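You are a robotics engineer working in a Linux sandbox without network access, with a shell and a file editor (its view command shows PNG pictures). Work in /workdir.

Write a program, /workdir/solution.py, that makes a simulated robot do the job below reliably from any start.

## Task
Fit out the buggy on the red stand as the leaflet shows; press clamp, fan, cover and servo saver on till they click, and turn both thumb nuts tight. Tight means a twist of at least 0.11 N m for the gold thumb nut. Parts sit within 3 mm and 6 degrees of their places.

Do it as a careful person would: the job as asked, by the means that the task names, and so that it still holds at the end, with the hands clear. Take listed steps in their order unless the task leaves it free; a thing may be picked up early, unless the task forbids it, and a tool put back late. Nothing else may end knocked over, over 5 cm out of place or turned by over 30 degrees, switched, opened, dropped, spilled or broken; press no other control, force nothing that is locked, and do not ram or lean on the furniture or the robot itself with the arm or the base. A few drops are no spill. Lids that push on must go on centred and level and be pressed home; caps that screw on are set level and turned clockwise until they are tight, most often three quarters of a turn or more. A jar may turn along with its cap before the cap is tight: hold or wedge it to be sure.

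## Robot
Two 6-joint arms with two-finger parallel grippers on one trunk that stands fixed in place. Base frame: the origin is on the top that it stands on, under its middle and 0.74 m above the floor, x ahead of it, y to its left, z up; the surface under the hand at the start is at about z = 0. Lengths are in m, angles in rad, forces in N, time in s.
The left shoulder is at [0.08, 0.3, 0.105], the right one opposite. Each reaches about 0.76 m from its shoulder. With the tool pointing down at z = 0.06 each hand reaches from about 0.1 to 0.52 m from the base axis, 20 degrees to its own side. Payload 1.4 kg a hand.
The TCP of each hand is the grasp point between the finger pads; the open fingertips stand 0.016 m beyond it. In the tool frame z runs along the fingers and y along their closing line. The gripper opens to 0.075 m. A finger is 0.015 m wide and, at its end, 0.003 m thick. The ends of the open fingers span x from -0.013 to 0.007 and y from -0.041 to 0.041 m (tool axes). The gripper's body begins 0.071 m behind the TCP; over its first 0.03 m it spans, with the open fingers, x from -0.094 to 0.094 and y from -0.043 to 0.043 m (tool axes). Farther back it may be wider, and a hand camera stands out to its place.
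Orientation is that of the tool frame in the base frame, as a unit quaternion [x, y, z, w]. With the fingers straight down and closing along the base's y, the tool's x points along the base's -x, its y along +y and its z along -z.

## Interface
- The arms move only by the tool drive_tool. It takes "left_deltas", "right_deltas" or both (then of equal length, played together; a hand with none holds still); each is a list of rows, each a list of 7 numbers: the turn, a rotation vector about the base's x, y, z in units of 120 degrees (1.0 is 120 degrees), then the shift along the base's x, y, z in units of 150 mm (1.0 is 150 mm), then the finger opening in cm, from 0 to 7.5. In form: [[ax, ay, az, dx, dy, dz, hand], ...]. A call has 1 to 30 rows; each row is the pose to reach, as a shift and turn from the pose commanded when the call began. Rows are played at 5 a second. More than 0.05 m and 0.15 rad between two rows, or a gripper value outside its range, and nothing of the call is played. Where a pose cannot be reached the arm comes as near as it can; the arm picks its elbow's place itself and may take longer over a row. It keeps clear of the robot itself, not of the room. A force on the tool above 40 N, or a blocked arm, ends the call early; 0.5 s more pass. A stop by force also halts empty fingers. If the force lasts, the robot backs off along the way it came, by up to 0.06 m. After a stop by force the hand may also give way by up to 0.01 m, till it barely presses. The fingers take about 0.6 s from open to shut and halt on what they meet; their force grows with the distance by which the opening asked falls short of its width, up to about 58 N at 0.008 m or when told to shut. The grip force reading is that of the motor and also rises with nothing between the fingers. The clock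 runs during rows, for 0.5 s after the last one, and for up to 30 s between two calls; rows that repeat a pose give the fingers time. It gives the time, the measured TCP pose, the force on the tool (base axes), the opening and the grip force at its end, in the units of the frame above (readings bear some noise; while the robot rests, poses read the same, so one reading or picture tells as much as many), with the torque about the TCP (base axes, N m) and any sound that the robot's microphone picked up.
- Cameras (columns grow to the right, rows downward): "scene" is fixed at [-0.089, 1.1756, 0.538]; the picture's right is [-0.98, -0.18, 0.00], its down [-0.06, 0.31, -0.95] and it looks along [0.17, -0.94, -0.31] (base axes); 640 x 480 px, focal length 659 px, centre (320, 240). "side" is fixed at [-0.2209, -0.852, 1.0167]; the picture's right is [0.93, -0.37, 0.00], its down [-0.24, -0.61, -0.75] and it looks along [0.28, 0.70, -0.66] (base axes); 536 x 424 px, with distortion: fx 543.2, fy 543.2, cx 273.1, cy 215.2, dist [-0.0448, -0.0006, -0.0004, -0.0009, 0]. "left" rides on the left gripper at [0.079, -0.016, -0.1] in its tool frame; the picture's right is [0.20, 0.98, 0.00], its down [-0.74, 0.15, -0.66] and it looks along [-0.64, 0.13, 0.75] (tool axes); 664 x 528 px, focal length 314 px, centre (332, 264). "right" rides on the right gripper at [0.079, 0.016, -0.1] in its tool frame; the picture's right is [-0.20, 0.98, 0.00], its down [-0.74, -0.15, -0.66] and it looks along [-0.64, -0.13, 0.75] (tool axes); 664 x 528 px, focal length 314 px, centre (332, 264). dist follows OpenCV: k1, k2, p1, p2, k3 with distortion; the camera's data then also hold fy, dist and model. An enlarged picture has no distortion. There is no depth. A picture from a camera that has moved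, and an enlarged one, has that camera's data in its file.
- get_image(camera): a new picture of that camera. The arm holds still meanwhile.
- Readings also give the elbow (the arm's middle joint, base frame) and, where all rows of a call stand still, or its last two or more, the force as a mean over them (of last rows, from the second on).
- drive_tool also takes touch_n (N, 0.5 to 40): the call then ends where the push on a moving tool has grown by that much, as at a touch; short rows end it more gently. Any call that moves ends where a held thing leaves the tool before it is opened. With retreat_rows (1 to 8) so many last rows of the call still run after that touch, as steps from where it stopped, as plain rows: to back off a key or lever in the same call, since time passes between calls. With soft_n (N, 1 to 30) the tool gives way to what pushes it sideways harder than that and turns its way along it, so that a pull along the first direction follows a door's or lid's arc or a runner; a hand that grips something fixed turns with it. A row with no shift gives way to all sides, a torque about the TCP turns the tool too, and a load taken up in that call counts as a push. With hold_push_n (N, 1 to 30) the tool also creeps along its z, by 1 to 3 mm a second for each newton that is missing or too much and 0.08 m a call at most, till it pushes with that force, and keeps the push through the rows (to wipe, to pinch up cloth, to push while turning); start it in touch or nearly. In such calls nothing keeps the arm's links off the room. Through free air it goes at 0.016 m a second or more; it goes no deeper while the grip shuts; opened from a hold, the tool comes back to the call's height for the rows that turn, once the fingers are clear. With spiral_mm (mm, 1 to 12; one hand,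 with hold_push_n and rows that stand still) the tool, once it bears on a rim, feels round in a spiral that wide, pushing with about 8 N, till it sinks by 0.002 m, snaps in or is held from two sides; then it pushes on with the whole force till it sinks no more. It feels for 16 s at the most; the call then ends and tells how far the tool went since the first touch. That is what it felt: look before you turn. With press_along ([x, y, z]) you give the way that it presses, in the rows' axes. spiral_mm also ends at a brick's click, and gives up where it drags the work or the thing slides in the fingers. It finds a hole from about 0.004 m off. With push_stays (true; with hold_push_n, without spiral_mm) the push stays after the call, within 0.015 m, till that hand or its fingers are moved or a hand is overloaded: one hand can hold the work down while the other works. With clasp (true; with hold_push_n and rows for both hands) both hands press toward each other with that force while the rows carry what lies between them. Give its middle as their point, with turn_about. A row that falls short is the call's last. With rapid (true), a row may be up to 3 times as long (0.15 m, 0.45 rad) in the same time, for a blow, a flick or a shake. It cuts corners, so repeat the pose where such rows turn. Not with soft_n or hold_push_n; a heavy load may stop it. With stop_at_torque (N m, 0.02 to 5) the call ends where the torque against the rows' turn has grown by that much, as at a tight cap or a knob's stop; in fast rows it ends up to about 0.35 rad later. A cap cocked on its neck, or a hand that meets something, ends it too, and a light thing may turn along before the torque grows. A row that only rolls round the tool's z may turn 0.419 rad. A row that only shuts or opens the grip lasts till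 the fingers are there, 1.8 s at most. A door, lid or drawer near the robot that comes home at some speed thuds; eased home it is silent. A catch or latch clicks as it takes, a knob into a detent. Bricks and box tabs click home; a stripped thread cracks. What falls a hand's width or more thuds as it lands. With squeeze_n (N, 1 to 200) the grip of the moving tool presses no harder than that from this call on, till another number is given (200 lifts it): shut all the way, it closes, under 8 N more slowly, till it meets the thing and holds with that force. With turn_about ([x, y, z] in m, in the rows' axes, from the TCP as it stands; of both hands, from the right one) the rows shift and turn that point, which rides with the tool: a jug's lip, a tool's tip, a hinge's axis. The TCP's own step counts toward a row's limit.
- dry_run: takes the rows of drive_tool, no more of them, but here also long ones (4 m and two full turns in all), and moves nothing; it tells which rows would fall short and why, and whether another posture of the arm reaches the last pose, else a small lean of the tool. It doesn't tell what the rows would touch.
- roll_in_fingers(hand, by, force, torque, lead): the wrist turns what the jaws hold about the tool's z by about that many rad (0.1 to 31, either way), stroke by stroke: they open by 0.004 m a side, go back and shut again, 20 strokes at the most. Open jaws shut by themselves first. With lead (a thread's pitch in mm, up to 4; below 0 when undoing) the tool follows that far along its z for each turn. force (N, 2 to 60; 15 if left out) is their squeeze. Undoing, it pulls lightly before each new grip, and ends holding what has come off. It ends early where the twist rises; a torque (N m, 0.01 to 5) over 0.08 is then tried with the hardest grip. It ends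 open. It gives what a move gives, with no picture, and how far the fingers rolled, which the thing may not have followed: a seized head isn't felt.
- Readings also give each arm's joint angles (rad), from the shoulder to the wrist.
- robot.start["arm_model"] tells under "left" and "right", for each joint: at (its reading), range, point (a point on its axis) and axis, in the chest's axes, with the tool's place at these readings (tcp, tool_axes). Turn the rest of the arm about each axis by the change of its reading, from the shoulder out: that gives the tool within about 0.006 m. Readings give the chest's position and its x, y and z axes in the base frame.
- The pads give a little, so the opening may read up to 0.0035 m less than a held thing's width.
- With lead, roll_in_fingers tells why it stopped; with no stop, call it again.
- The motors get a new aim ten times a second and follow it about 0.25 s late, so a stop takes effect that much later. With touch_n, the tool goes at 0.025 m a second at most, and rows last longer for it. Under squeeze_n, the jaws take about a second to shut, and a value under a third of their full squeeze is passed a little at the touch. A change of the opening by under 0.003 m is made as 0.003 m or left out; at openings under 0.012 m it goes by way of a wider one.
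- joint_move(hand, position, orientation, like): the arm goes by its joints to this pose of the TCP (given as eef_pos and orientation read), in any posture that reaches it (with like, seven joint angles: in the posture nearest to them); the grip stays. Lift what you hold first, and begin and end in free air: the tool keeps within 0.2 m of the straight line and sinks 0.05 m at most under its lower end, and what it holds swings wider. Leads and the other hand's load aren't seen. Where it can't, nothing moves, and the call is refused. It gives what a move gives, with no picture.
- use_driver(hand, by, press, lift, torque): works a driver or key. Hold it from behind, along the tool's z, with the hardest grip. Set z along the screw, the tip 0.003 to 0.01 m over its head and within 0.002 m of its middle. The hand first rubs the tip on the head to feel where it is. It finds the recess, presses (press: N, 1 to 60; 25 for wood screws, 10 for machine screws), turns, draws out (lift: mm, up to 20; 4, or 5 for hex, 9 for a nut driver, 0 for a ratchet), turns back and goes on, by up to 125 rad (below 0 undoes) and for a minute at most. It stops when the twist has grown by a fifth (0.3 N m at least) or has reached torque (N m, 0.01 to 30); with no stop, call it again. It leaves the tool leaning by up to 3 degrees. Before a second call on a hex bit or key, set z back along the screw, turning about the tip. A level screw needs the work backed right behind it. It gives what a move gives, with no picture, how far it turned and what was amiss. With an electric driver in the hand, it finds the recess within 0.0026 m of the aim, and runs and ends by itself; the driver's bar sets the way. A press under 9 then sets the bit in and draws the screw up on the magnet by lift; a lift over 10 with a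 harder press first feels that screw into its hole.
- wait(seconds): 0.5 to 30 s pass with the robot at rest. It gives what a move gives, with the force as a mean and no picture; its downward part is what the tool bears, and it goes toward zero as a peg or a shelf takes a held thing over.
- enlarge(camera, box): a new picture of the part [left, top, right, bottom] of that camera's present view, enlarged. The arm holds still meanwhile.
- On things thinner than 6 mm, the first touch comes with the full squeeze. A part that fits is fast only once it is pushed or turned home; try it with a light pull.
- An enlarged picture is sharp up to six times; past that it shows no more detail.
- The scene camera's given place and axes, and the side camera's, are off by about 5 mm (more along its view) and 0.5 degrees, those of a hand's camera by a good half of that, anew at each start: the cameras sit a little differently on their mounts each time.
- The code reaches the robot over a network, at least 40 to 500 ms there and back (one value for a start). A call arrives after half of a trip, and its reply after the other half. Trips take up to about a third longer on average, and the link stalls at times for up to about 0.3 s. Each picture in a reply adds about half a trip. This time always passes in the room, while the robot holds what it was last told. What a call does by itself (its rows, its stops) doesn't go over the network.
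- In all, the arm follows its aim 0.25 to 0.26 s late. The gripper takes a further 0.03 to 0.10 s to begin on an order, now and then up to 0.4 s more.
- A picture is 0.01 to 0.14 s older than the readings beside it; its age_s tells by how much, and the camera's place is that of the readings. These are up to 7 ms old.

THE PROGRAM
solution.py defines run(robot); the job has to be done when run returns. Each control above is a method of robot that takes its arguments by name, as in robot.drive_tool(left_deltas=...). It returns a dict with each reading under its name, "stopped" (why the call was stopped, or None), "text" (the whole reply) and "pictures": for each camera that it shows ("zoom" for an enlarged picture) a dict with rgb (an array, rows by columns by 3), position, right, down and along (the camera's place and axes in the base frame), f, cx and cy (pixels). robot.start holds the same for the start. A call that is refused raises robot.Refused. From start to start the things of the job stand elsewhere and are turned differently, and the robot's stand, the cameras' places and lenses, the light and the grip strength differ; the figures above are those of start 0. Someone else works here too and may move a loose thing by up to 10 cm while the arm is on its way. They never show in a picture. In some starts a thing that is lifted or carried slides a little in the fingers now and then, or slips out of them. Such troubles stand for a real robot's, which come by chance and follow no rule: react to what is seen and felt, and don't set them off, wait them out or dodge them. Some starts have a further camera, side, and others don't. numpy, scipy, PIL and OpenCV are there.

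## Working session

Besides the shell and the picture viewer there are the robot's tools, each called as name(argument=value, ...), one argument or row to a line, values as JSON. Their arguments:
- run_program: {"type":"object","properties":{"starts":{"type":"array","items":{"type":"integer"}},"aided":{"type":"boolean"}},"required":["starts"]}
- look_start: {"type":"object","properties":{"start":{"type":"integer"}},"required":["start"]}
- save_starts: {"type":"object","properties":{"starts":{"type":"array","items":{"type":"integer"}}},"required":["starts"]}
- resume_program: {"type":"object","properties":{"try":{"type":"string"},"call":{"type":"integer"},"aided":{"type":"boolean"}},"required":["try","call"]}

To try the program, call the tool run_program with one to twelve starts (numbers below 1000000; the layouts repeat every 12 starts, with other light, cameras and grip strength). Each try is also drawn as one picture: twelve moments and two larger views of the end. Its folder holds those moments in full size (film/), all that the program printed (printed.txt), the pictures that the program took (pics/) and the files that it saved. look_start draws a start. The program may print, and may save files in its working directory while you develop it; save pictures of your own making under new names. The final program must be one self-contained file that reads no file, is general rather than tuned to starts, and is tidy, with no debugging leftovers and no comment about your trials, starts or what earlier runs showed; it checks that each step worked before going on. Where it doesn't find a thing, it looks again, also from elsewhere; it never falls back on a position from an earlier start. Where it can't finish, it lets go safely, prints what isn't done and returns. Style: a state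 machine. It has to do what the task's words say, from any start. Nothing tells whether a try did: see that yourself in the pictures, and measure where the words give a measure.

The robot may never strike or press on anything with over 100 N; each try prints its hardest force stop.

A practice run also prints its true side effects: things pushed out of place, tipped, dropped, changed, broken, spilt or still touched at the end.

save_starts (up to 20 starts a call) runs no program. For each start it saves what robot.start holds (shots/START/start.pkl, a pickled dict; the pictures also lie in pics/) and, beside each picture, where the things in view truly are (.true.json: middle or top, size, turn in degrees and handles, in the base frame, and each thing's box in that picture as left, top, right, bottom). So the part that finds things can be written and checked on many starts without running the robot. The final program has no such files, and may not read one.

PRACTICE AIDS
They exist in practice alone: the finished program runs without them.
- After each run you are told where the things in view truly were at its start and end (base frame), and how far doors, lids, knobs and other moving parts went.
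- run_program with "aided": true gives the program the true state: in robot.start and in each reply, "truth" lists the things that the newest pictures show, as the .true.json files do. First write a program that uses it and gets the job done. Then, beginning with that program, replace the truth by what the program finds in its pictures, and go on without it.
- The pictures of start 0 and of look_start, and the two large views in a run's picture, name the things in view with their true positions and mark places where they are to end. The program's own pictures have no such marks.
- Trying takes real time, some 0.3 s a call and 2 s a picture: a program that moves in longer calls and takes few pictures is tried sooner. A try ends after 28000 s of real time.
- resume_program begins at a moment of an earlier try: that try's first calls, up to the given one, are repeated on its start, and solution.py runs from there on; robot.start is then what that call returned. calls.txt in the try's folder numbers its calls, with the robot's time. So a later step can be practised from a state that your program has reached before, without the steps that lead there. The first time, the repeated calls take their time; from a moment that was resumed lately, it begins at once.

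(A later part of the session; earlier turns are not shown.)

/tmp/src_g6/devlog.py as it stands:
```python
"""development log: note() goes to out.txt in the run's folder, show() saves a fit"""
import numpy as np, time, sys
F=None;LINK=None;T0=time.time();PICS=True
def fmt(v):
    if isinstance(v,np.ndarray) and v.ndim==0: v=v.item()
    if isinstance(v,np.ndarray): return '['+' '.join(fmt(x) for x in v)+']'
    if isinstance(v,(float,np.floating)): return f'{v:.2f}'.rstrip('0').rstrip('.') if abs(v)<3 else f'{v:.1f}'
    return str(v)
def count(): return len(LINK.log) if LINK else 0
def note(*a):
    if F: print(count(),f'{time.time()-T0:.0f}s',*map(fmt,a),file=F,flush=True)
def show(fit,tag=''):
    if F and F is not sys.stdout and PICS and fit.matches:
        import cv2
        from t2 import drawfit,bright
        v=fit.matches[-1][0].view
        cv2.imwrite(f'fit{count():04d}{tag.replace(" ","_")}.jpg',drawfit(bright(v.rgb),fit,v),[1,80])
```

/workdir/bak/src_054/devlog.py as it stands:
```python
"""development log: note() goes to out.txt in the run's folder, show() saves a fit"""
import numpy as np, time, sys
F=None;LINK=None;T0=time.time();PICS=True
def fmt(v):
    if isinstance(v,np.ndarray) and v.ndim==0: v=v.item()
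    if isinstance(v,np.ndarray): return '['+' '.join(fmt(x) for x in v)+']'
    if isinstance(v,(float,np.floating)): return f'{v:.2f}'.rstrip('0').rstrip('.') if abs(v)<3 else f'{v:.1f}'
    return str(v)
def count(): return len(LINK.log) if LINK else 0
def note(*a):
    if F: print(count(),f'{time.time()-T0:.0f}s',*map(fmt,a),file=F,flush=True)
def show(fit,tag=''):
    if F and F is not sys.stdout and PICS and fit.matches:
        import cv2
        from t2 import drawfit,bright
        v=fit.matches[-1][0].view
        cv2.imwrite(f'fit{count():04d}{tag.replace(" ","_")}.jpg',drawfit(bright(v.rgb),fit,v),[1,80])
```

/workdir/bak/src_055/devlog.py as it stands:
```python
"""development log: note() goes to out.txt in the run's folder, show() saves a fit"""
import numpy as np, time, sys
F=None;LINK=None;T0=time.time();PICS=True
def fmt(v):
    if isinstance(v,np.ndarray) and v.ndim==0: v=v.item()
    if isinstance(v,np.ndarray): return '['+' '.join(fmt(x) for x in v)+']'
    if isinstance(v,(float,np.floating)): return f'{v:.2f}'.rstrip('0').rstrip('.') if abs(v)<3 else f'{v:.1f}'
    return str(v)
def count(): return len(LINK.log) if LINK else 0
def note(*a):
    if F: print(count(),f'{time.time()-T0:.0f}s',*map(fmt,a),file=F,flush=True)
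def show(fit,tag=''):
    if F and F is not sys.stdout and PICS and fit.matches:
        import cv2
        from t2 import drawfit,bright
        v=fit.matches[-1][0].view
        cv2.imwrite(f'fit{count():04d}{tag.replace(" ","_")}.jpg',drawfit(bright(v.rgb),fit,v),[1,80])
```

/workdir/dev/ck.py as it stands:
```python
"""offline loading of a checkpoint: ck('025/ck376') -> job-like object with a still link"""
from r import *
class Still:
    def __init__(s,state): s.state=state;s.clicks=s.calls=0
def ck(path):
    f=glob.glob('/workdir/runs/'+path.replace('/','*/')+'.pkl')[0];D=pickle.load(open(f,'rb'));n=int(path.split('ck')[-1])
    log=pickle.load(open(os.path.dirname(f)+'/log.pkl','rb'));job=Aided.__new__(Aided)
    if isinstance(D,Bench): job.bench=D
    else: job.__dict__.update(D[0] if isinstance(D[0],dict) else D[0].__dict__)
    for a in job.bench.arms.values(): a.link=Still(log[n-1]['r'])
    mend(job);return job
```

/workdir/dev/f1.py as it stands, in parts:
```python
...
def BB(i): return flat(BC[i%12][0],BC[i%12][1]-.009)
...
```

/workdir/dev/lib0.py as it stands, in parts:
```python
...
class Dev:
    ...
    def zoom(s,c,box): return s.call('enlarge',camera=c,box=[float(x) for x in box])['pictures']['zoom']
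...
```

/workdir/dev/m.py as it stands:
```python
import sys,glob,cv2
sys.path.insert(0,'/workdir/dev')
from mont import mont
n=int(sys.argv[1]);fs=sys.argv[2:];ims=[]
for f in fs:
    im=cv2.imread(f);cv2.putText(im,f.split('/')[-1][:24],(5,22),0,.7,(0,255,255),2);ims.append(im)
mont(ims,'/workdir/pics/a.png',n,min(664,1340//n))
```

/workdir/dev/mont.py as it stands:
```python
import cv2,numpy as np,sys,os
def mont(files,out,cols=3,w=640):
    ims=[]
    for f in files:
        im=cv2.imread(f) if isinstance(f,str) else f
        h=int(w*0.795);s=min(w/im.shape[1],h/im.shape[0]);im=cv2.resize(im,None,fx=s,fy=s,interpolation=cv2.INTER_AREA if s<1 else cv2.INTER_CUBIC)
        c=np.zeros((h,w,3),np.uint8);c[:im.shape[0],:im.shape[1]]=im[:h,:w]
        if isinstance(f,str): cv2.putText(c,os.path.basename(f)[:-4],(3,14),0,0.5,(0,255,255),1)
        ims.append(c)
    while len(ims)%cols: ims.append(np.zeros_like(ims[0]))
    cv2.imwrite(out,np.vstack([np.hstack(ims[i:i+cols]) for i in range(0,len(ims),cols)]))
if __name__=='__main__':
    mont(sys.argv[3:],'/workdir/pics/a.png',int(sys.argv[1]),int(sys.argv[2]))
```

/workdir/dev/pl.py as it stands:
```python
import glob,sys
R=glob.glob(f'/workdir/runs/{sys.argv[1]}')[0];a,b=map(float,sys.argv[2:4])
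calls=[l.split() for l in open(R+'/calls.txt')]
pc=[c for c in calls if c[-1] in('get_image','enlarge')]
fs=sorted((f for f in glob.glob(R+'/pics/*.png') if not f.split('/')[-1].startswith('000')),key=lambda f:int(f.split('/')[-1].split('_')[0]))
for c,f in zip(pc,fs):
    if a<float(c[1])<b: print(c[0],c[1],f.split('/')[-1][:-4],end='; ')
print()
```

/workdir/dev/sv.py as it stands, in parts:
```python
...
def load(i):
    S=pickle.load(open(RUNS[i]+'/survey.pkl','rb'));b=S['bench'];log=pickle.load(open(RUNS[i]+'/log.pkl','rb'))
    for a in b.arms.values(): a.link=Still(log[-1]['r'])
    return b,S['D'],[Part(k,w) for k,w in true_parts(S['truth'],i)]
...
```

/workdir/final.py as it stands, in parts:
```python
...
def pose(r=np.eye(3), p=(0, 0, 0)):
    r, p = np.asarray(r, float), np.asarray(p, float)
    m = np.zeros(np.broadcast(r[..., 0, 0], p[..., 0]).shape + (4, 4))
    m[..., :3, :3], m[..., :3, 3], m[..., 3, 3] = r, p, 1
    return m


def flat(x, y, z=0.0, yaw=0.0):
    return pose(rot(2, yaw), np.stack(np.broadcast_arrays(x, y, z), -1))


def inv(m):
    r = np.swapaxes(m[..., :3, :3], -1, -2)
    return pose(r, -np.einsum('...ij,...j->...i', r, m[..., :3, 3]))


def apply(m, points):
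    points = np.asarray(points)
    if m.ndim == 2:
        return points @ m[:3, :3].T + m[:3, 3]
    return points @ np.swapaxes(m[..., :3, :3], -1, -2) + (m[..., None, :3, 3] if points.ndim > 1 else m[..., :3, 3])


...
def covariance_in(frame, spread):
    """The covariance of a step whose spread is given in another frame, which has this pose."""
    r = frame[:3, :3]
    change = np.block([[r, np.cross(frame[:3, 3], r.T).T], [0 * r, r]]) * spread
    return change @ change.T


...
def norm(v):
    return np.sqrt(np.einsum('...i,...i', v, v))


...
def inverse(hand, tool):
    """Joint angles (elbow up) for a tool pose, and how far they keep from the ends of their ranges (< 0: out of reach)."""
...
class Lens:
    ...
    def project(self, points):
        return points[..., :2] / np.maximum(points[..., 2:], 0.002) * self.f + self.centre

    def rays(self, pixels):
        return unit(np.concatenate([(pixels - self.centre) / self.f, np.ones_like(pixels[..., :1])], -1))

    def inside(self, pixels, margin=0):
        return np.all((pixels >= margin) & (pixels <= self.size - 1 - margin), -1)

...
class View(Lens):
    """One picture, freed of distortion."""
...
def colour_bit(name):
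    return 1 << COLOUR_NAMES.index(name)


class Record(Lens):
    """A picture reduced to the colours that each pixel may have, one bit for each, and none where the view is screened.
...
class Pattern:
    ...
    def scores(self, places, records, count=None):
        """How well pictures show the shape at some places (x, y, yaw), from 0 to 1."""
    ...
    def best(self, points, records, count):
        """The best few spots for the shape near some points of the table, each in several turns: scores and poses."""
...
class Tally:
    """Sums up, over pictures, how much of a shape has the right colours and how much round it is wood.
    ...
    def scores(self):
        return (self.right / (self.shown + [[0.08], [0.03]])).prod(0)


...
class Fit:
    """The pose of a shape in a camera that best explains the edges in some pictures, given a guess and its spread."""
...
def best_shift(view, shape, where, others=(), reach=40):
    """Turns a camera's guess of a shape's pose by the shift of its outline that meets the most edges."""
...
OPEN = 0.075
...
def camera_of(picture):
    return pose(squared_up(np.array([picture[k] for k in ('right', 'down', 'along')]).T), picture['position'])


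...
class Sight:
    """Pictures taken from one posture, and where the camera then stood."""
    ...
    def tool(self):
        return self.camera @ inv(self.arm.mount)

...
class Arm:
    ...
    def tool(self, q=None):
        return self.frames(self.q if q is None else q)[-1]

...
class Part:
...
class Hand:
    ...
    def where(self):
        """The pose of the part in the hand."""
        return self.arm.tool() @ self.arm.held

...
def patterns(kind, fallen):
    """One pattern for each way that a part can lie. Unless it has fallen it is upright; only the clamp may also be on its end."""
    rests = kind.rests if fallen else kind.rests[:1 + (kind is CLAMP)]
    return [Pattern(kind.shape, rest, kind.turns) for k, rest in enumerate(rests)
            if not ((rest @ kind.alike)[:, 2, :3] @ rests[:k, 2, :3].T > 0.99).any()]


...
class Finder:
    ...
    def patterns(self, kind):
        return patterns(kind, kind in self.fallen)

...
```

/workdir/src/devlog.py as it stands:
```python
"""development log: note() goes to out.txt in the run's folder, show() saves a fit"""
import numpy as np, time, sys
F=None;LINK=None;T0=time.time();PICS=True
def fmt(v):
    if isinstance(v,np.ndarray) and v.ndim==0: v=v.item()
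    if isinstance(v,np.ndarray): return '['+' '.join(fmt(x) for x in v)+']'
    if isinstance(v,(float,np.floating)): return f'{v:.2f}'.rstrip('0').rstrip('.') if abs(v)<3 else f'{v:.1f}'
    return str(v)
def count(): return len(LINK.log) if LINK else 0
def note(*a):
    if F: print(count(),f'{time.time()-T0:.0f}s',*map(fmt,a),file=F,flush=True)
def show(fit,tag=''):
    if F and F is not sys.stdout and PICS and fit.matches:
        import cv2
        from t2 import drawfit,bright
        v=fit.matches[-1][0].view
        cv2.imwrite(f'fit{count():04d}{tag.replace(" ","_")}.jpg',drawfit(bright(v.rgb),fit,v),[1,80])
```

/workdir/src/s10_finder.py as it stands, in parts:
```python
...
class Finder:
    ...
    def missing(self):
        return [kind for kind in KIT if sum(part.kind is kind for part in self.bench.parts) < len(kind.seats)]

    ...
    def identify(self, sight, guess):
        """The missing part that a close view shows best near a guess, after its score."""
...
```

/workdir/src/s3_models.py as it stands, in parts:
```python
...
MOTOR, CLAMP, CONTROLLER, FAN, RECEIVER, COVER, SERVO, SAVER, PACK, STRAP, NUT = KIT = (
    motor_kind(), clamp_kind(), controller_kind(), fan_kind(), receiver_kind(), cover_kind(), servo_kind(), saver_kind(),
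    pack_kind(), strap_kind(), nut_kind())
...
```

View /workdir/pics/a.png

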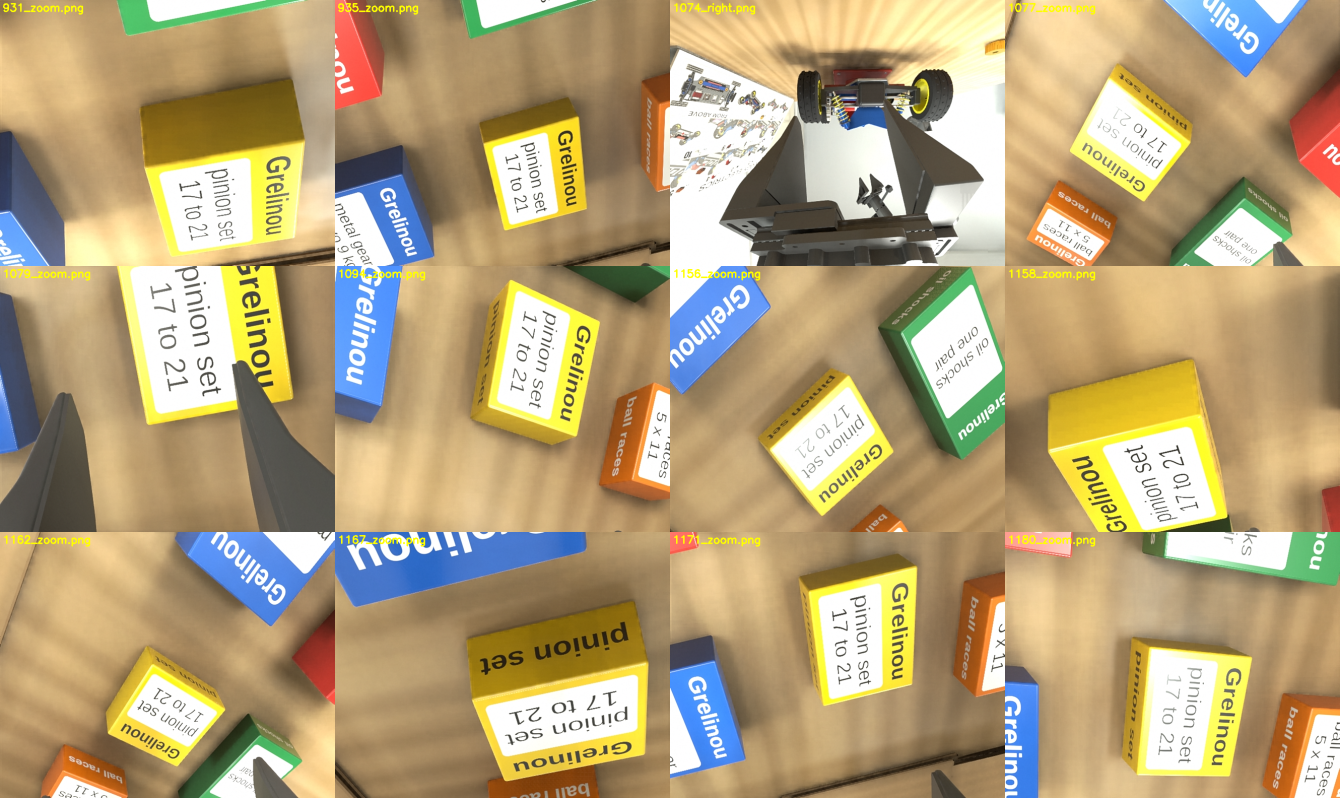

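```bash
cd /workdir; sed -n 1,16p src/s4_vision.py; sed -n 50,362p src/s4_vision.py; grep -n "def nut_kind" -A14 src/s3_models.py
```

```text
from s2_shapes import *  # DEV

# ----------------------------------------------------------------------------------------------------------------------
# Pictures, and the fitting of shapes to the edges in them
# ----------------------------------------------------------------------------------------------------------------------
def features(rgb):
    """Log brightness and two hue values that change little with shade."""
    rgb = np.asarray(rgb, np.float32)
    level = rgb.mean(-1) + 16
    r, g, b = rgb[..., 0], rgb[..., 1], rgb[..., 2]
    return np.stack([np.log(level), (r - g) / level, ((r + g) / 2 - b) / level], -1)


COLOUR_FEATURES = features(list(COLOURS.values()))



class View(Lens):
    """One picture, freed of distortion."""

    def __init__(self, picture):
        rgb = np.asarray(picture['rgb'], np.uint8)
        super().__init__(picture['f'], (picture['cx'], picture['cy']), rgb.shape[1::-1])
        if picture.get('dist') is not None:
            given, plain = [np.array([[self.f, 0, self.centre[0]], [0, fy, self.centre[1]], [0, 0, 1]])
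                            for fy in (picture.get('fy', self.f), self.f)]
            rgb = cv2.undistort(rgb, given, np.array(picture['dist'], float), None, plain)
        self.rgb = cv2.GaussianBlur(np.float32(rgb), (0, 0), 0.8)

    def sample(self, pixels):
        grid = np.float32(pixels).reshape(len(pixels), -1, 2)
        values = cv2.remap(self.rgb, grid, None, cv2.INTER_LINEAR, borderMode=cv2.BORDER_REPLICATE)
        return values.reshape(pixels.shape[:-1] + (3,))


TONES = {  # spans of warmth (as a share of the wood's), of tint (away from green) and of log brightness over the wood's
    'wood': ((0.75, 1.25), (-0.06, 0.06), (-0.3, 0.25)), 'plate': ((-1, 0.4), (-0.1, 0.08), (-0.5, 9)),
    'black': ((-0.7, 1.5), (-0.1, 0.15), (-9, -0.25)), 'white': ((-0.4, 0.45), (-0.07, 0.07), (0.15, 9)),
    'silver': ((-0.4, 0.7), (-0.07, 0.07), (-0.2, 9)), 'clear': ((-0.1, 0.68), (-0.05, 0.05), (-0.05, 0.5)),
    'gold': ((1.35, 99), (-0.3, -0.03), (-9, 9)), 'orange': ((2.2, 99), (-0.03, 0.42), (-9, 9)),
    'groove': ((2.2, 99), (-0.03, 0.6), (-9, 9)), 'red': ((1.5, 99), (0.35, 9), (-9, 9)),
    'band': ((1.5, 99), (0.25, 0.7), (-9, 9)), 'label': ((0.6, 99), (0.08, 0.65), (-0.5, 9)),
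    'stand': ((1, 99), (0.2, 9), (-9, 9)), 'purple': ((-9, 0.3), (0.15, 9), (-9, 9)),
    'blue': ((-99, -0.7), (-9, 0.1), (-9, 9)), 'glare': ((-0.4, 1.35), (-0.3, 0.07), (0.06, 9)),
    'any': ((-99, 99), (-9, 9), (-9, 9)),
}
WOOD_WARMTH = 0.45
COMPASS = np.float32(rot(2, np.arange(16) * np.pi / 8)[:, :2, 0])


def colour_bit(name):
    return 1 << COLOUR_NAMES.index(name)




class Record(Lens):
    """A picture reduced to the colours that each pixel may have, one bit for each, and none where the view is screened.

    Tones are taken against the wood nearby, which shares their light, shade and glare.
    """

    def __init__(self, view, camera, screened):
        super().__init__(view.f, view.centre + 0.5, view.size)
        self.camera = camera
        tones = np.log(view.rgb + 12) @ np.float32([[1, 0, -1], [0.66, -1, 0.34], [1 / 3] * 3]).T

        def like_wood(warmth, leeway, tint):
            lit = (tones[..., 2] > 3.7) & (screened == 0)
            return lit & (np.abs(tones[..., 0] - warmth) < leeway) & (np.abs(tones[..., 1]) < tint)

        plain = tones[like_wood(WOOD_WARMTH, 0.16, 0.06) & (tones[..., 2] < 5.1)]
        if len(plain) > 2000:
            tones[..., :2] -= np.median(plain[::7, :2], 0) - (WOOD_WARMTH, 0)
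        wood = like_wood(np.interp(tones[..., 2], (4.9, 5.25, 5.45, 5.55), (0.46, 0.4, 0.28, 0.2)), 0.13, 0.05)
        sums = np.dstack([tones * wood[..., None], np.float32(wood)])
        sums = cv2.resize(sums, None, fx=0.25, fy=0.25, interpolation=cv2.INTER_AREA)
        sums = sum(share * cv2.GaussianBlur(sums, (0, 0), width * view.f) for width, share in ((0.0065, 1), (0.02, 0.05)))
        sums += np.float32([WOOD_WARMTH, 0, 4.7, 1]) * 1e-4
        nearby = cv2.resize(sums[..., :3] / sums[..., 3:], wood.shape[::-1])
        tones = np.dstack([tones[..., 0] / nearby[..., 0], tones[..., 1], tones[..., 2] - nearby[..., 2]])
        self.colours = np.zeros(wood.shape, np.int32)
        for name, spans in TONES.items():
            self.colours[(cv2.inRange(tones, *np.array(spans, float).T) > 0) & (screened == 0)] |= colour_bit(name)

    def at(self, pixels):
        return self.pick(self.colours, pixels)

    def detail(self, points):
        """How much this picture counts at points of the world."""
        return np.minimum(self.f / 1500 / norm(points - self.camera[:3, 3]), 1.5) ** 2

    def shows(self, points):
        return self.detail(points) @ (self.at(self.project(apply(inv(self.camera), points))) > 0)


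class Pattern:
    """Coloured points on a shape as it rests on the table. Pictures should show these colours, and wood round them."""

    def __init__(self, shape, rest, turns=1):
        points, normals, colours = shape.surface(np.clip(shape.radius / 7, 3 * MM, 12 * MM))
        self.rest = shifted(rest, -apply(rest, shape.middle) * (1, 1, 0))
        points, normals, corners = apply(self.rest, points), normals @ rest[:3, :3].T, apply(self.rest, shape.corners)
        chances = (normals[:, 2] + 0.5).clip(0) * (colours != COLOUR_NAMES.index('any')) / np.bincount(colours)[colours] ** 0.7
        shown = np.random.default_rng(0).choice(len(points), min(300, np.count_nonzero(chances)), False, chances / chances.sum())
        self.points, self.normals, self.bits = np.float32(points[shown]), np.float32(normals[shown]), 1 << colours[shown]
        self.hull = np.float32(corners[np.unique((corners @ ball('any', 1, 0)[1].T).argmax(0))])
        self.middle, self.reach = apply(self.rest, shape.middle), norm(corners - corners.mean(0)).max()
        self.yaws = np.arange(24 // turns if abs(rest[2, 2]) > 0.99 else 24) * 15 * DEG

    def scores(self, places, records, count=None):
        """How well pictures show the shape at some places (x, y, yaw), from 0 to 1."""
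        poses, middles = flat(places[:, 0], places[:, 1], 0, places[:, 2]), places * (1, 1, 0) + self.middle
        tally = Tally(len(places))
        shown = np.array([record.inside(record.project(apply(inv(record.camera), middles)), -0.2 * record.f)
                          * record.detail(middles) for record in records])
        for record, detail in zip(records, shown):
            near = np.nonzero(detail > 0.12 * shown.max(0))[0]
            local = np.float32(inv(record.camera) @ poses[near])
            eyes = np.float32(inv(local)[:, :3, 3] - self.middle)
            corners = record.project(apply(local, self.hull))
            outmost = np.take_along_axis(corners, (corners @ COMPASS.T).argmax(1)[..., None], 1)
            border = (COMPASS + np.roll(COMPASS, 1, 0)) * (0.0025 * record.f / norm(eyes))[:, None, None]
            ring = (outmost + np.roll(outmost, 1, 1)) / 2 + border
            tally.add(near, detail[near], record.at(record.project(apply(local, self.points[:count]))),
                      self.bits[:count], np.maximum(unit(eyes) @ self.normals[:count].T, 0), record.at(ring))
        return tally.scores()

    def likely(self, points, records):
        """Those points of the table where a patch of the shape's size and colours, or of its bright ones, shows clearly."""
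        bits = np.bitwise_or.reduce(self.bits)
        tallies = {wanted: Tally(len(points)) for wanted in (bits, bits & ~(colour_bit('black') | colour_bit('white')))}
        for record in records:
            seen = apply(inv(record.camera), points + 0.7 * self.middle)
            pixels = record.project(seen)[:, None]
            ring = record.at(pixels + COMPASS[::2] * (self.reach * record.f / norm(seen))[:, None, None])
            for wanted, tally in tallies.items():
                tally.add(slice(None), record.detail(points), record.at(pixels), wanted, np.ones((1, 1)), ring)
        chosen = [np.argsort(-scores)[:min(count, np.count_nonzero(scores > least))]
                  for scores, count, least in zip(map(Tally.scores, tallies.values()), (200, 50), (0.15, 0.05))]
        return points[np.union1d(chosen[0], chosen[-1])]

    def best(self, points, records, count):
        """The best few spots for the shape near some points of the table, each in several turns: scores and poses."""
        places = np.column_stack([np.repeat(points[:, :2], len(self.yaws), 0), np.tile(self.yaws, len(points))])
        scores = np.concatenate([self.scores(some, records, 70) for some in np.array_split(places, len(places) // 4000 + 1)])
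        random, found, step = np.random.default_rng(0), [], 0.003 + self.reach / 20
        for _ in range(count):
            if scores.max(initial=0) < 0.05:
                break
            near = norm(places[:, :2] - places[scores.argmax(), :2]) < 0.6 * self.reach
            sectors = np.rint(wrap(places[:, 2] - places[scores.argmax(), 2]) / (60 * DEG)) % 6
            tried = places[[np.argmax((scores + 1) * near * (sectors == sector)) for sector in np.unique(sectors)]]
            scores[near] = 0
            points = self.points[:20] + tried[0] * (1, 1, 0)
            telling = sorted(records, key=lambda record: -record.shows(points))[:8]
            for spread in np.array([1, 0.8, 0.6, 0.4, 0.3, 0.2])[:, None] * (step, step, 0.13):
                tried = tried[:, None] + random.normal(size=(30, 3)) * spread * np.linspace(0, 1.3, 30)[:, None]
                rated = self.scores(tried.reshape(-1, 3), telling).reshape(len(tried), -1)
                tried = tried[np.arange(len(tried)), rated.argmax(1)]
            found += zip(rated.max(1), flat(tried[:, 0], tried[:, 1], 0, tried[:, 2]) @ self.rest)
        return found


BACKDROP = 0.5


class Tally:
    """Sums up, over pictures, how much of a shape has the right colours and how much round it is wood.

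    Gold may mirror a lamp, so glare tells neither for it nor against it.
    """

    def __init__(self, count):
        self.shown, self.right = np.zeros((2, 2, count))

    def add(self, which, detail, colours, wanted, weights, ring):
        weights = weights / weights.sum(1, keepdims=True)
        colours = np.where((wanted == colour_bit('gold')) & (colours & colour_bit('glare') > 0), 0, colours)
        self.shown[:, which] += detail * [(weights * (colours > 0)).sum(1), (ring > 0).mean(1)]
        ground = np.maximum(ring & colour_bit('wood') > 0, BACKDROP * (ring & colour_bit('backdrop') > 0))
        self.right[:, which] += detail * [(weights * (colours & wanted > 0)).sum(1), ground.mean(1)]

    def scores(self):
        return (self.right / (self.shown + [[0.08], [0.03]])).prod(0)


class Outline:
    """Points on the visible edges of a shape, with the change of colour that is expected across each."""

    def __init__(self, view, shape, where, others=(), count=500):
        self.view = view
        ends = shape.corners[shape.edges]
        facing = np.einsum('ijk,ik->ij', shape.normals, inv(where)[:3, 3] - ends[:, 0]) > 0
        seen = apply(where, ends)
        used = (facing[:, 0] != facing[:, 1]) | (facing.all(1) & shape.sharp)
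        corners = view.project(seen)
        used &= (seen[..., 2].max(1) > 0.02) & (corners.max(1) > 0).all(1) & (corners.min(1) < view.size).all(1)
        used = np.nonzero(used)[0]
        length = norm(seen[used, 1] - seen[used, 0]) * view.f / np.maximum(seen[used, :, 2].mean(1), 0.05)
        total = np.r_[0, np.cumsum(length)]
        spacing = max(2.5, min(total[-1] / (2.5 * count), 9.0))
        marks = np.arange(spacing / 2, total[-1], spacing)
        k = np.searchsorted(total, marks, 'right') - 1
        edge, t = used[k], ((marks - total[k]) / length[k])[:, None]
        points = seen[edge, 0] * (1 - t) + seen[edge, 1] * t
        pixels = view.project(points)
        keep = (points[:, 2] > 0.02) & view.inside(pixels, 4)
        edge, t, points, pixels = edge[keep], t[keep], points[keep], pixels[keep]
        along = unit(view.project(points + 1e-4 * unit(seen[edge, 1] - seen[edge, 0])) - pixels)
        across = along[:, ::-1] * (-1, 1)
        rays = view.rays(np.vstack([pixels + s * across for s in (-0.3, 0.3, -2.5, 2.5)]))
        hits = cast([(shape, where), *others], rays)
        distance, colour, normal, thing = [h.reshape((4, len(pixels)) + h.shape[1:]) for h in hits]
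        depth = norm(points)
        own = thing[:2] == 0
        keep = (distance[:2].max(0) > depth - 0.0008) & own.any(0) & (own | (distance[:2] > depth - 0.0012)).all(0)
        unknown = colour == COLOUR_NAMES.index('any')
        keep &= ~(unknown & (thing == 0)).any(0) & (colour[0] == colour[2]) & (colour[1] == colour[3])
        keep &= (colour[0] != colour[1]) | ((normal[0] * normal[1]).sum(1) < 0.8) & (colour[0] != COLOUR_NAMES.index('black'))
        self.contrast = COLOUR_FEATURES[colour[1]] - COLOUR_FEATURES[colour[0]]
        self.plain = (colour[0] == colour[1]) | unknown.any(0)
        self.contrast, self.plain, self.colours = self.contrast[keep], self.plain[keep], colour[:2, keep].T
        self.edge, self.t = edge[keep], t[keep]
        self.points, self.pixels, self.across = apply(inv(where), points[keep]), pixels[keep], across[keep]
        self.spacing = spacing

    def candidates(self, reach, step, shaded):
        """The strength and the exact offset of each edge that the picture shows across each point, within reach steps.

        A shape that is shaded, or that glares, may stand out from its ground in the other way.
        """
        offsets = np.arange(-reach - 3, reach + 4)[:, None, None] * step
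        along = self.across[:, ::-1] * (1, -1)
        grid = np.swapaxes(self.pixels + offsets * self.across, 0, 1)
        rgb = sum(self.view.sample(grid + s * step * along[:, None]) for s in (-1.2, 0, 1.2)) / 3
        profile = features(rgb)
        change = profile[:, 3:-1] - profile[:, 1:-3]
        expected = self.contrast * (0.6, 1.5, 1.5)
        signed = np.einsum('ijk,ik->ij', change * (1, 1.5, 1.5), unit(expected))
        unsigned = 0.5 * np.abs(change[..., 0])
        value = np.where(self.plain[:, None], unsigned, np.maximum(signed, shaded * unsigned))
        value /= value + np.where(self.plain, 0.1, np.clip(0.12 * norm(expected), 0.04, 0.15))[:, None]
        here = value[:, 1:-1]
        strength = here * ((here >= value[:, :-2]) & (here > value[:, 2:]) & (here > 0.25))
        slope = rgb[:, 2:] - rgb[:, :-2]
        near = np.einsum('ijck,ijc->ijk', np.lib.stride_tricks.sliding_window_view(slope, 5, 1), slope[:, 2:-2])
        top = near[..., 1:4].argmax(-1)[..., None]
        before, peak, after = np.moveaxis(np.take_along_axis(near, top + np.arange(3), -1), -1, 0)
        fine = np.clip(0.5 * (before - after) / np.minimum(before - 2 * peak + after, -1e-6), -0.6, 0.6)
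        return strength, (np.arange(-reach, reach + 1) + top[..., 0] - 1 + fine) * step

    def slopes(self, where):
        """How each point moves across its edge (px) with a small step of the shape in its own frame."""
        seen = apply(where, self.points)
        push = np.c_[self.across, -(self.across * seen[:, :2]).sum(1) / seen[:, 2]] * self.view.f / seen[:, 2:]
        push = push @ where[:3, :3]
        return np.c_[push, np.cross(self.points, push)]

    def offsets(self, where):
        return ((self.view.project(apply(where, self.points)) - self.pixels) * self.across).sum(1)


class Fit:
    """The pose of a shape in a camera that best explains the edges in some pictures, given a guess and its spread."""

    def __init__(self, views, shape, guess, spread, others=(), reaches=(10, 5, 3), start=None, shaded=False):
        prior = np.diag(1 / np.square(spread)) if np.ndim(spread) == 1 else np.linalg.inv(spread)
        self.where = guess if start is None else start
        self.information, self.score, self.points, self.matches = np.zeros((6, 6)), 0.0, 0, []
        finest = max(v.f for v in views)
        for reach in reaches:
            found = []
            for view in views:
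                outline = Outline(view, shape, self.where, others)
                if len(outline.points):
                    span = max(3.0, reach * view.f / finest)
                    step = max(1.0, span / 14)
                    found.append((outline, span, *outline.candidates(int(span / step) + 1, step, shaded)))
            if not found:
                self.score = 0.0
                return
            for narrow in (0.6, 0.4, 0.25, 0.2):
                self.refine(found, narrow, guess, prior)

    def refine(self, found, narrow, guess, prior):
        information, pull, self.matches, good, total = np.zeros((6, 6)), np.zeros(6), [], 0.0, 0.0
        for outline, span, strength, offset in found:
            width = max(0.8, narrow * span)
            miss = offset - outline.offsets(self.where)[:, None]
            value = strength ** 2 * np.exp(-0.5 * (miss / width) ** 2)
            best = value.argmax(1)[:, None]
            weight, miss = np.take_along_axis(value, best, 1)[:, 0], np.take_along_axis(miss, best, 1)[:, 0]
            slopes = outline.slopes(self.where)
            share = weight * min(1.0, outline.spacing / 12) / (1.2 * width) ** 2
            information += slopes.T @ (slopes * share[:, None])
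            pull += slopes.T @ (share * miss)
            counts = np.where(outline.plain, 0.2, 1.0) * outline.spacing / outline.view.f
            good += (counts * np.minimum(1, weight / 0.25)).sum()
            total += counts.sum()
            self.matches.append((outline, miss, weight))
        step = np.linalg.solve(information + prior, pull - prior @ step_of(inv(guess) @ self.where))
        self.where = self.where @ nudge(step)
        self.information, self.score = information, good / total
        self.points = sum(len(outline.points) for outline, *_ in found)


def best_shift(view, shape, where, others=(), reach=40):
    """Turns a camera's guess of a shape's pose by the shift of its outline that meets the most edges."""
    outline = Outline(view, shape, where, others, 300)
    use = ~outline.plain
    if use.sum() < 12:
        return where, 0.0
    step = max(1.0, reach / 24)
    n = int(reach / step)
    shifts = np.stack(np.meshgrid(*[np.arange(-n, n + 1) * step] * 2), -1).reshape(-1, 2)
    smooth = cv2.GaussianBlur(features(view.rgb), (0, 0), 0.7 * step)
    slope = np.dstack([cv2.Sobel(smooth, cv2.CV_32F, 1, 0), cv2.Sobel(smooth, cv2.CV_32F, 0, 1)]) * step / 4
    at = np.rint(outline.pixels[use, None] + shifts).astype(int)
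    inside = view.inside(at)
    at = np.clip(at, 0, view.size - 1)
    expected = unit(outline.contrast[use] * (0.6, 1.5, 1.5)) * (1, 1.5, 1.5)
    pattern = np.float32(np.hstack([expected * outline.across[use, :1], expected * outline.across[use, 1:]]))
    value = np.einsum('ijk,ik->ij', slope[at[..., 1], at[..., 0]], pattern)
    score = (value / (np.abs(value) + 0.12) * inside).mean(0)
    middle = outline.pixels[use].mean(0)
    a, b = view.rays(np.array([middle, middle + shifts[score.argmax()]]))
    return pose(turn(np.cross(a, b))) @ where, score.max()
171:def nut_kind():
172-    rough = [disc('any', 2, 6, 11.6, 12.05, sides=12), disc('any', 2, 12, 0, 1.8, sides=12)]
173-    shape = Shape([disc('gold', 2, 20, 1.8, 12, sides=24)], rough, 0.992)
174-    return Kind('thumb nut', shape, [(-36, -80, 70), (-36, 80, 70)], [(0, 20, spots([0], [0], (4, 6)))], 8, turns=24, drop=4.5,
175-                sides=[Z, Y, -Y])
176-
177-
178-MOTOR, CLAMP, CONTROLLER, FAN, RECEIVER, COVER, SERVO, SAVER, PACK, STRAP, NUT = KIT = (
179-    motor_kind(), clamp_kind(), controller_kind(), fan_kind(), receiver_kind(), cover_kind(), servo_kind(), saver_kind(),
180-    pack_kind(), strap_kind(), nut_kind())
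181-
182-# ----------------------------------------------------------------------------------------------------------------------
183-# The robot's own shape
184-# ----------------------------------------------------------------------------------------------------------------------
185-MAST = Shape([], [disc('any', 2, 104, 0, 40), disc('any', 2, 76, 40, 75), rod('any', (0, 0, 50), (-172, 0, 555), 44)])
```

```bash
cd /workdir; nproc; grep -n "def hand_shape" -B2 -A10 src/s3_models.py | head -30; cat > dev/nb.py <<'E'
"""nut pattern on true nuts and on the yellow box"""
import sys,glob,json,re,pickle
sys.path[:0]=['/workdir/src','/workdir/dev']
from r import *
from multiprocessing import Pool
def pic(f):
    d=json.load(open(f[:-4]+'.json'));d['rgb']=cv2.imread(f)[...,::-1].copy();return d
def cases():
    out=[]
    for R in sorted(glob.glob('/workdir/runs/05[0-5]_*')):
        n=int(R.split('start')[1]);T=[]
        for f in glob.glob(f'/workdir/shots/{n%12}/pics/*.true.json'):
            d=json.load(open(f));T+=d if isinstance(d,list) else d.get('things',d.get('truth',[]))
        P={(k,tuple(t['centre'])) for t in T for k in('gold','pinions') if k in t['name']}
        b=BB(n)[:3,3];P={p for p in P if p[0]=='gold'}|{('box',(b[0]+.005,b[1]-.443,.01))}
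        for f in sorted(glob.glob(R+'/pics/*zoom.json')):
            c=json.load(open(f))
            for k,p in P:
                d=np.array(p)-c['position'];z=d@c['along']
                if z<.08 or z>.3 or c['f']<500: continue
                u,v=c['cx']+c['f']*(d@c['right'])/z,c['cy']+c['f']*(d@c['down'])/z
                if 150<u<514 and 120<v<408: out.append((f[:-5]+'.png',k,p))
    return out
def one(a):
    f,k,p=a;cv2.setNumThreads(1);P=pic(f);view=View(P);cam=camera_of(P);hand='left'
    scr=np.zeros(view.size[::-1],np.uint8);rec=Record(view,cam,scr)
    g=np.stack(np.meshgrid(*[np.arange(-.04,.041,.006)]*2,0),-1).reshape(-1,3)+np.array(p)*(1,1,0)
    pat=patterns(NUT,False)[0];B=pat.best(g,[rec],1)
    if not B: return f,k,0,0,0,None
    s,w=B[0];ring=[]
    old=Tally.add
    def add(self,which,detail,colours,wanted,weights,r): ring.append(r);old(self,which,detail,colours,wanted,weights,r)
    Tally.add=add;pat.scores(np.r_[w[:2,3],0][None],[rec]);Tally.add=old
    guess=inv(cam)@w;mid=pose(w[:3,:3].T,NUT.shape.middle)
    fit=Fit([view],NUT.shape,guess,covariance_in(mid,[.004,.004,.008,.03,.03,.15]),[],(view.f*.015,8,5),best_shift(view,NUT.shape,guess,[],view.f*.015)[0],True)
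    u=view.project(apply(guess,NUT.shape.middle));r=int(.035*view.f/norm(guess[:3,3]))
    im=cv2.resize(cv2.copyMakeBorder(P['rgb'][...,::-1],r,r,r,r,0)[max(0,int(u[1])):max(0,int(u[1]))+2*r,max(0,int(u[0])):max(0,int(u[0]))+2*r],(130,130)) if view.inside(u) else np.zeros((130,130,3),np.uint8)
    return f,k,s,fit.score,(ring[0]&colour_bit('gold')>0).mean(),im
if __name__=='__main__':
    C=cases();print(len(C),sum(c[1]=='box' for c in C))
    with Pool(4) as p: res=p.map(one,C)
    pickle.dump(res,open(sys.argv[1],'wb'))
E
time python dev/nb.py /tmp/nb0.pkl; python - <<'E'
import pickle,numpy as np
R=pickle.load(open('/tmp/nb0.pkl','rb'))
for k in('gold','box'):
    A=np.array([r[2:5] for r in R if r[1]==k and r[2]>0.15]);print(k,len(A));print(np.percentile(np.c_[A,np.sqrt(A[:,0])*A[:,1]],[0,5,25,50,75,90,95,99,100],axis=0).round(2))
E
```

```text
2
202-
203-@functools.lru_cache(maxsize=40)
204:def hand_shape(gap):
205-    """The gripper as its camera sees it, with the fingers `gap` mm apart."""
206-    body = [block('any', (-94, 9), gap + 50, (-71, -60.1)), block('any', (-94, 9), 90, (-95, -71))]
207-    return Shape(mirrored(finger_solids(gap), 1), body)
208-
209-
210-def beads(start, end, radius):
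211-    """Spheres (x, y, z, radius) along a line, from mm to m."""
212-    count = int(norm(np.subtract(end, start)) / radius) + 2
213-    return np.c_[np.linspace(start, end, count), np.full(count, radius)] * MM
214-
345 44
gold 236
[[0.15 0.15 0.   0.06]
 [0.21 0.25 0.   0.12]
 [0.4  0.53 0.   0.31]
 [0.82 0.79 0.   0.75]
 [0.9  0.95 0.   0.88]
 [0.94 0.99 0.25 0.93]
 [0.95 0.99 0.33 0.94]
 [0.95 1.   0.54 0.96]
 [0.95 1.   0.56 0.97]]
box 43
[[0.21 0.06 0.   0.03]
 [0.28 0.22 0.01 0.12]
 [0.37 0.27 0.06 0.17]
 [0.4  0.3  0.12 0.2 ]
 [0.44 0.33 0.12 0.21]
 [0.5  0.35 0.19 0.23]
 [0.5  0.38 0.19 0.24]
 [0.53 0.39 0.25 0.25]
 [0.54 0.4  0.25 0.25]]
real	0m40.785s
user	1m10.396s
sys	0m3.754s
```

```bash
cd /workdir; ls runs/054_start138/*.pkl | tr '\n' ' '; cat > /tmp/t5.py <<'E'
import sys; sys.path[:0]=['/workdir/dev','/workdir/src']
from ck import *
from nb import pic
import s10_finder as S
job=ck('054_start138/ck'+sys.argv[1]);b=job.bench;F=job.finder
b.parts=[p for p in b.parts if not(p.kind is NUT and p.seat is None)]
print(F.missing())
S.judge=lambda part,score,fit: print('   ',part.kind.name,(part.middle*1000).round(),part.where[2,2].round(1),round(score,2),round(fit.score,2),fit.points,round(np.sqrt(score)*fit.score,2))
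arm=b.arms['right']
for fallen in (0,1):
  F.fallen={NUT} if fallen else set()
  for n in (1077,1156,1162):
    P=pic(f'/workdir/runs/055_start150/pics/{n}_zoom.png');cam=inv(BB(150))@camera_of(P)
    q=inverse('right',camera_of(P)@inv(arm.stated_mount))[0]
    s=Sight.__new__(Sight);s.arm,s.views,s.q,s.gap=arm,[View(P)],q,OPEN;s.camera=arm.tool(q)@arm.mount;s.camera=cam
    ray=cam[:3,:3]@s.views[0].rays(np.array([[332.,264]]))[0];p=cam[:3,3]-ray*(cam[2,3]-.006)/ray[2]
    print(fallen,n,p.round(3),norm(p))
    F.cells=b.table.within_reach
    print('  ->',F.identify(s,Part(NUT,flat(*p[:2])))[0])
E
python /tmp/t5.py 809
```

```text
runs/054_start138/ck1032.pkl runs/054_start138/ck150.pkl runs/054_start138/ck172.pkl runs/054_start138/ck185.pkl runs/054_start138/ck208.pkl runs/054_start138/ck237.pkl runs/054_start138/ck259.pkl runs/054_start138/ck269.pkl runs/054_start138/ck292.pkl runs/054_start138/ck306.pkl runs/054_start138/ck327.pkl runs/054_start138/ck339.pkl runs/054_start138/ck366.pkl runs/054_start138/ck375.pkl runs/054_start138/ck400.pkl runs/054_start138/ck411.pkl runs/054_start138/ck433.pkl runs/054_start138/ck471.pkl runs/054_start138/ck481.pkl runs/054_start138/ck508.pkl runs/054_start138/ck529.pkl runs/054_start138/ck539.pkl runs/054_start138/ck560.pkl runs/054_start138/ck570.pkl runs/054_start138/ck595.pkl runs/054_start138/ck621.pkl runs/054_start138/ck638.pkl runs/054_start138/ck658.pkl runs/054_start138/ck701.pkl runs/054_start138/ck724.pkl runs/054_start138/ck766.pkl runs/054_start138/ck780.pkl runs/054_start138/ck809.pkl runs/054_start138/ck823.pkl runs/054_start138/ck920.pkl runs/054_start138/ck931.pkl runs/054_start138/log.pkl [<s3_models.Kind object at 0x7f9721aa6030>]
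0 1077 [-0.014 -0.431  0.006] 0.43173470846354434
    thumb nut [ -13. -431.    6.] 1.0 0.39 0.31 174 0.2
    thumb nut [ -13. -431.    6.] 1.0 0.28 0.31 174 0.16
  -> 0.1951581400396067
0 1156 [-0.008 -0.41   0.006] 0.4099779673379086
    thumb nut [  -9. -410.    6.] 1.0 0.52 0.25 194 0.18
    thumb nut [  -9. -410.    6.] 1.0 0.46 0.27 193 0.19
  -> 0.18647421652121396
0 1162 [-0.017 -0.441  0.006] 0.441292128944283
    thumb nut [  -9. -444.    6.] 1.0 0.39 0.28 178 0.18
    thumb nut [ -17. -443.    6.] 1.0 0.16 0.14 182 0.06
  -> 0.17696841069129607
1 1077 [-0.014 -0.431  0.006] 0.43173470846354434
    thumb nut [ -15. -463.   10.] 0.0 0.61 0.66 118 0.51
    thumb nut [ -15. -464.   10.] 0.0 0.6 0.48 116 0.37
    thumb nut [ -13. -459.    6.] -1.0 0.44 0.3 181 0.2
    thumb nut [ -15. -460.   10.] 0.0 0.43 0.17 168 0.11
    thumb nut [ -13. -459.    6.] 1.0 0.43 0.32 185 0.21
    thumb nut [ -15. -457.   10.] 0.0 0.43 0.25 178 0.16
    thumb nut [ -13. -431.    6.] 1.0 0.28 0.31 174 0.16
  -> 0.46999078168269837
1 1156 [-0.008 -0.41   0.006] 0.4099779673379086
    thumb nut [ -11. -443.   10.] 0.0 0.62 0.47 138 0.37
    thumb nut [ -11. -442.   10.] 0.0 0.59 0.57 146 0.44
    thumb nut [ -11. -442.   10.] 0.0 0.58 0.62 142 0.47
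    thumb nut [ -14. -438.   10.] 0.0 0.53 0.22 176 0.16
    thumb nut [ -12. -438.   10.] 0.0 0.52 0.3 188 0.21
    thumb nut [ -12. -438.   10.] 0.0 0.51 0.34 187 0.24
    thumb nut [  -9. -438.    6.] 1.0 0.5 0.3 190 0.21
    thumb nut [  -9. -438.    6.] -1.0 0.49 0.32 190 0.23
    thumb nut [  -9. -410.    6.] 1.0 0.46 0.27 193 0.19
  -> 0.433263763248554
1 1162 [-0.017 -0.441  0.006] 0.441292128944283
    thumb nut [ -13. -445.   10.] 0.0 0.47 0.41 173 0.28
    thumb nut [ -11. -447.   10.] 0.0 0.46 0.41 180 0.27
    thumb nut [ -15. -445.   10.] 0.0 0.43 0.37 167 0.24
    thumb nut [  -9. -443.    6.] -1.0 0.42 0.29 175 0.19
    thumb nut [ -11. -449.   10.] 0.0 0.42 0.31 166 0.2
    thumb nut [  -9. -444.    6.] 1.0 0.39 0.28 178 0.18
    thumb nut [ -10. -456.   10.] 0.0 0.36 0.26 167 0.16
    thumb nut [ -13. -444.   10.] 0.0 0.33 0.2 187 0.11
    thumb nut [ -17. -443.    6.] 1.0 0.16 0.14 182 0.06
  -> 0.25789188635216065
```

```bash
cd /workdir; python dev/pl.py 055_start150 1268 1600
```

```text
608 1268.2 660_zoom; 610 1276.9 662_zoom; 616 1285.0 668_zoom; 618 1293.0 670_left; 619 1293.4 671_zoom; 635 1333.0 688_zoom; 644 1348.0 697_left; 645 1348.4 698_zoom; 647 1365.5 700_zoom; 655 1376.3 709_zoom; 657 1380.0 711_zoom; 669 1410.3 723_zoom; 679 1424.1 733_zoom; 684 1438.0 738_right; 685 1438.4 739_zoom; 703 1481.0 758_zoom; 712 1495.3 767_right; 713 1495.7 768_zoom; 715 1500.6 770_right; 717 1504.3 772_right; 719 1511.1 774_right; 722 1522.3 778_left; 725 1534.3 781_right; 727 1539.1 783_right; 729 1543.7 785_right; 730 1544.1 786_zoom; 733 1555.2 789_zoom; 742 1567.7 798_zoom; 744 1572.0 800_zoom; 746 1574.0 802_left; 747 1574.4 803_zoom; 760 1593.8 816_left; 761 1594.2 817_zoom; 
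```

```bash
cd /workdir; python dev/m.py 4 runs/055_start150/pics/{739_zoom,758_zoom,767_right,768_zoom,770_right,772_right,774_right,778_left,781_right,783_right,786_zoom,1190_zoom}.png
```

```text
(no output)
```

View /workdir/pics/a.png

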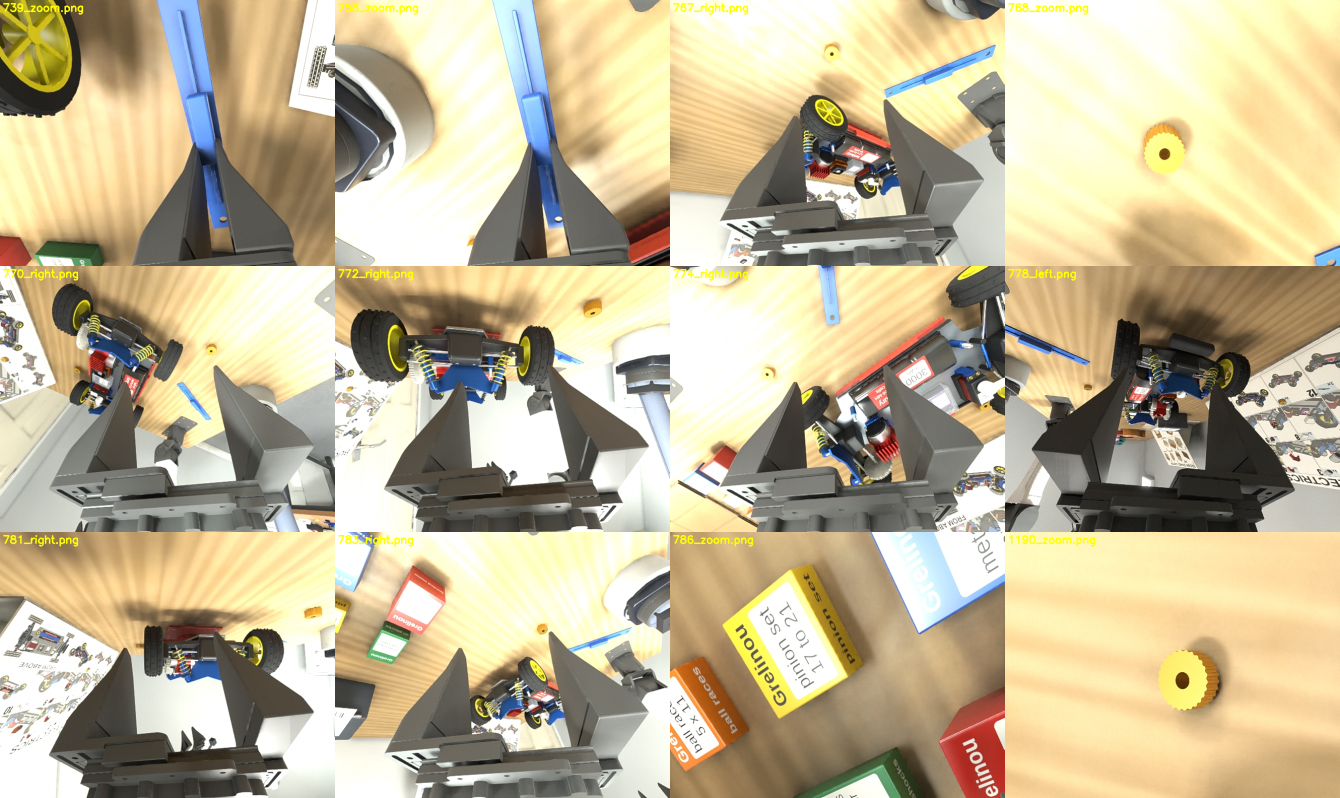

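```bash
cd /workdir; cat > /tmp/t6.py <<'E'
import sys; sys.path[:0]=['/workdir/dev','/workdir/src']
from r import *
from nb import pic
from mont import mont
ims=[]
for n in sys.argv[1:]:
    P=pic(f'/workdir/runs/{n}.png');v=View(P);rec=Record(v,camera_of(P),np.zeros(v.size[::-1],np.uint8));c=rec.colours
    im=np.zeros(c.shape+(3,),np.uint8)
    for name,col in(('white',(255,255,255)),('glare',(255,200,200)),('wood',(60,110,60)),('orange',(0,100,255)),('gold',(0,230,255))): im[c&colour_bit(name)>0]=col
    ims+=[P['rgb'][...,::-1],im]
    print(n,P['rgb'][30,30],P['rgb'][305,325],P['rgb'][260,315],P['rgb'][300,250])
mont(ims,'/workdir/pics/a.png',4,400)
E
R=055_start150/pics; python /tmp/t6.py $R/768_zoom $R/770_right $R/772_right $R/774_right $R/783_right $R/1190_zoom
```

```text
055_start150/pics/768_zoom [254 254 244] [146  93  29] [238 167  56] [255 255 192]
055_start150/pics/770_right [255 255 251] [252 213 145] [252 216 148] [86 79 67]
055_start150/pics/772_right [157 128  86] [255 255 250] [248 252 241] [89 87 79]
055_start150/pics/774_right [255 255 221] [114  97  73] [56 48 37] [64 58 51]
055_start150/pics/783_right [254 254 254] [68 63 53] [254 243 172] [100  96  88]
055_start150/pics/1190_zoom [255 250 189] [254 240 113] [255 231 118] [254 235 174]
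```

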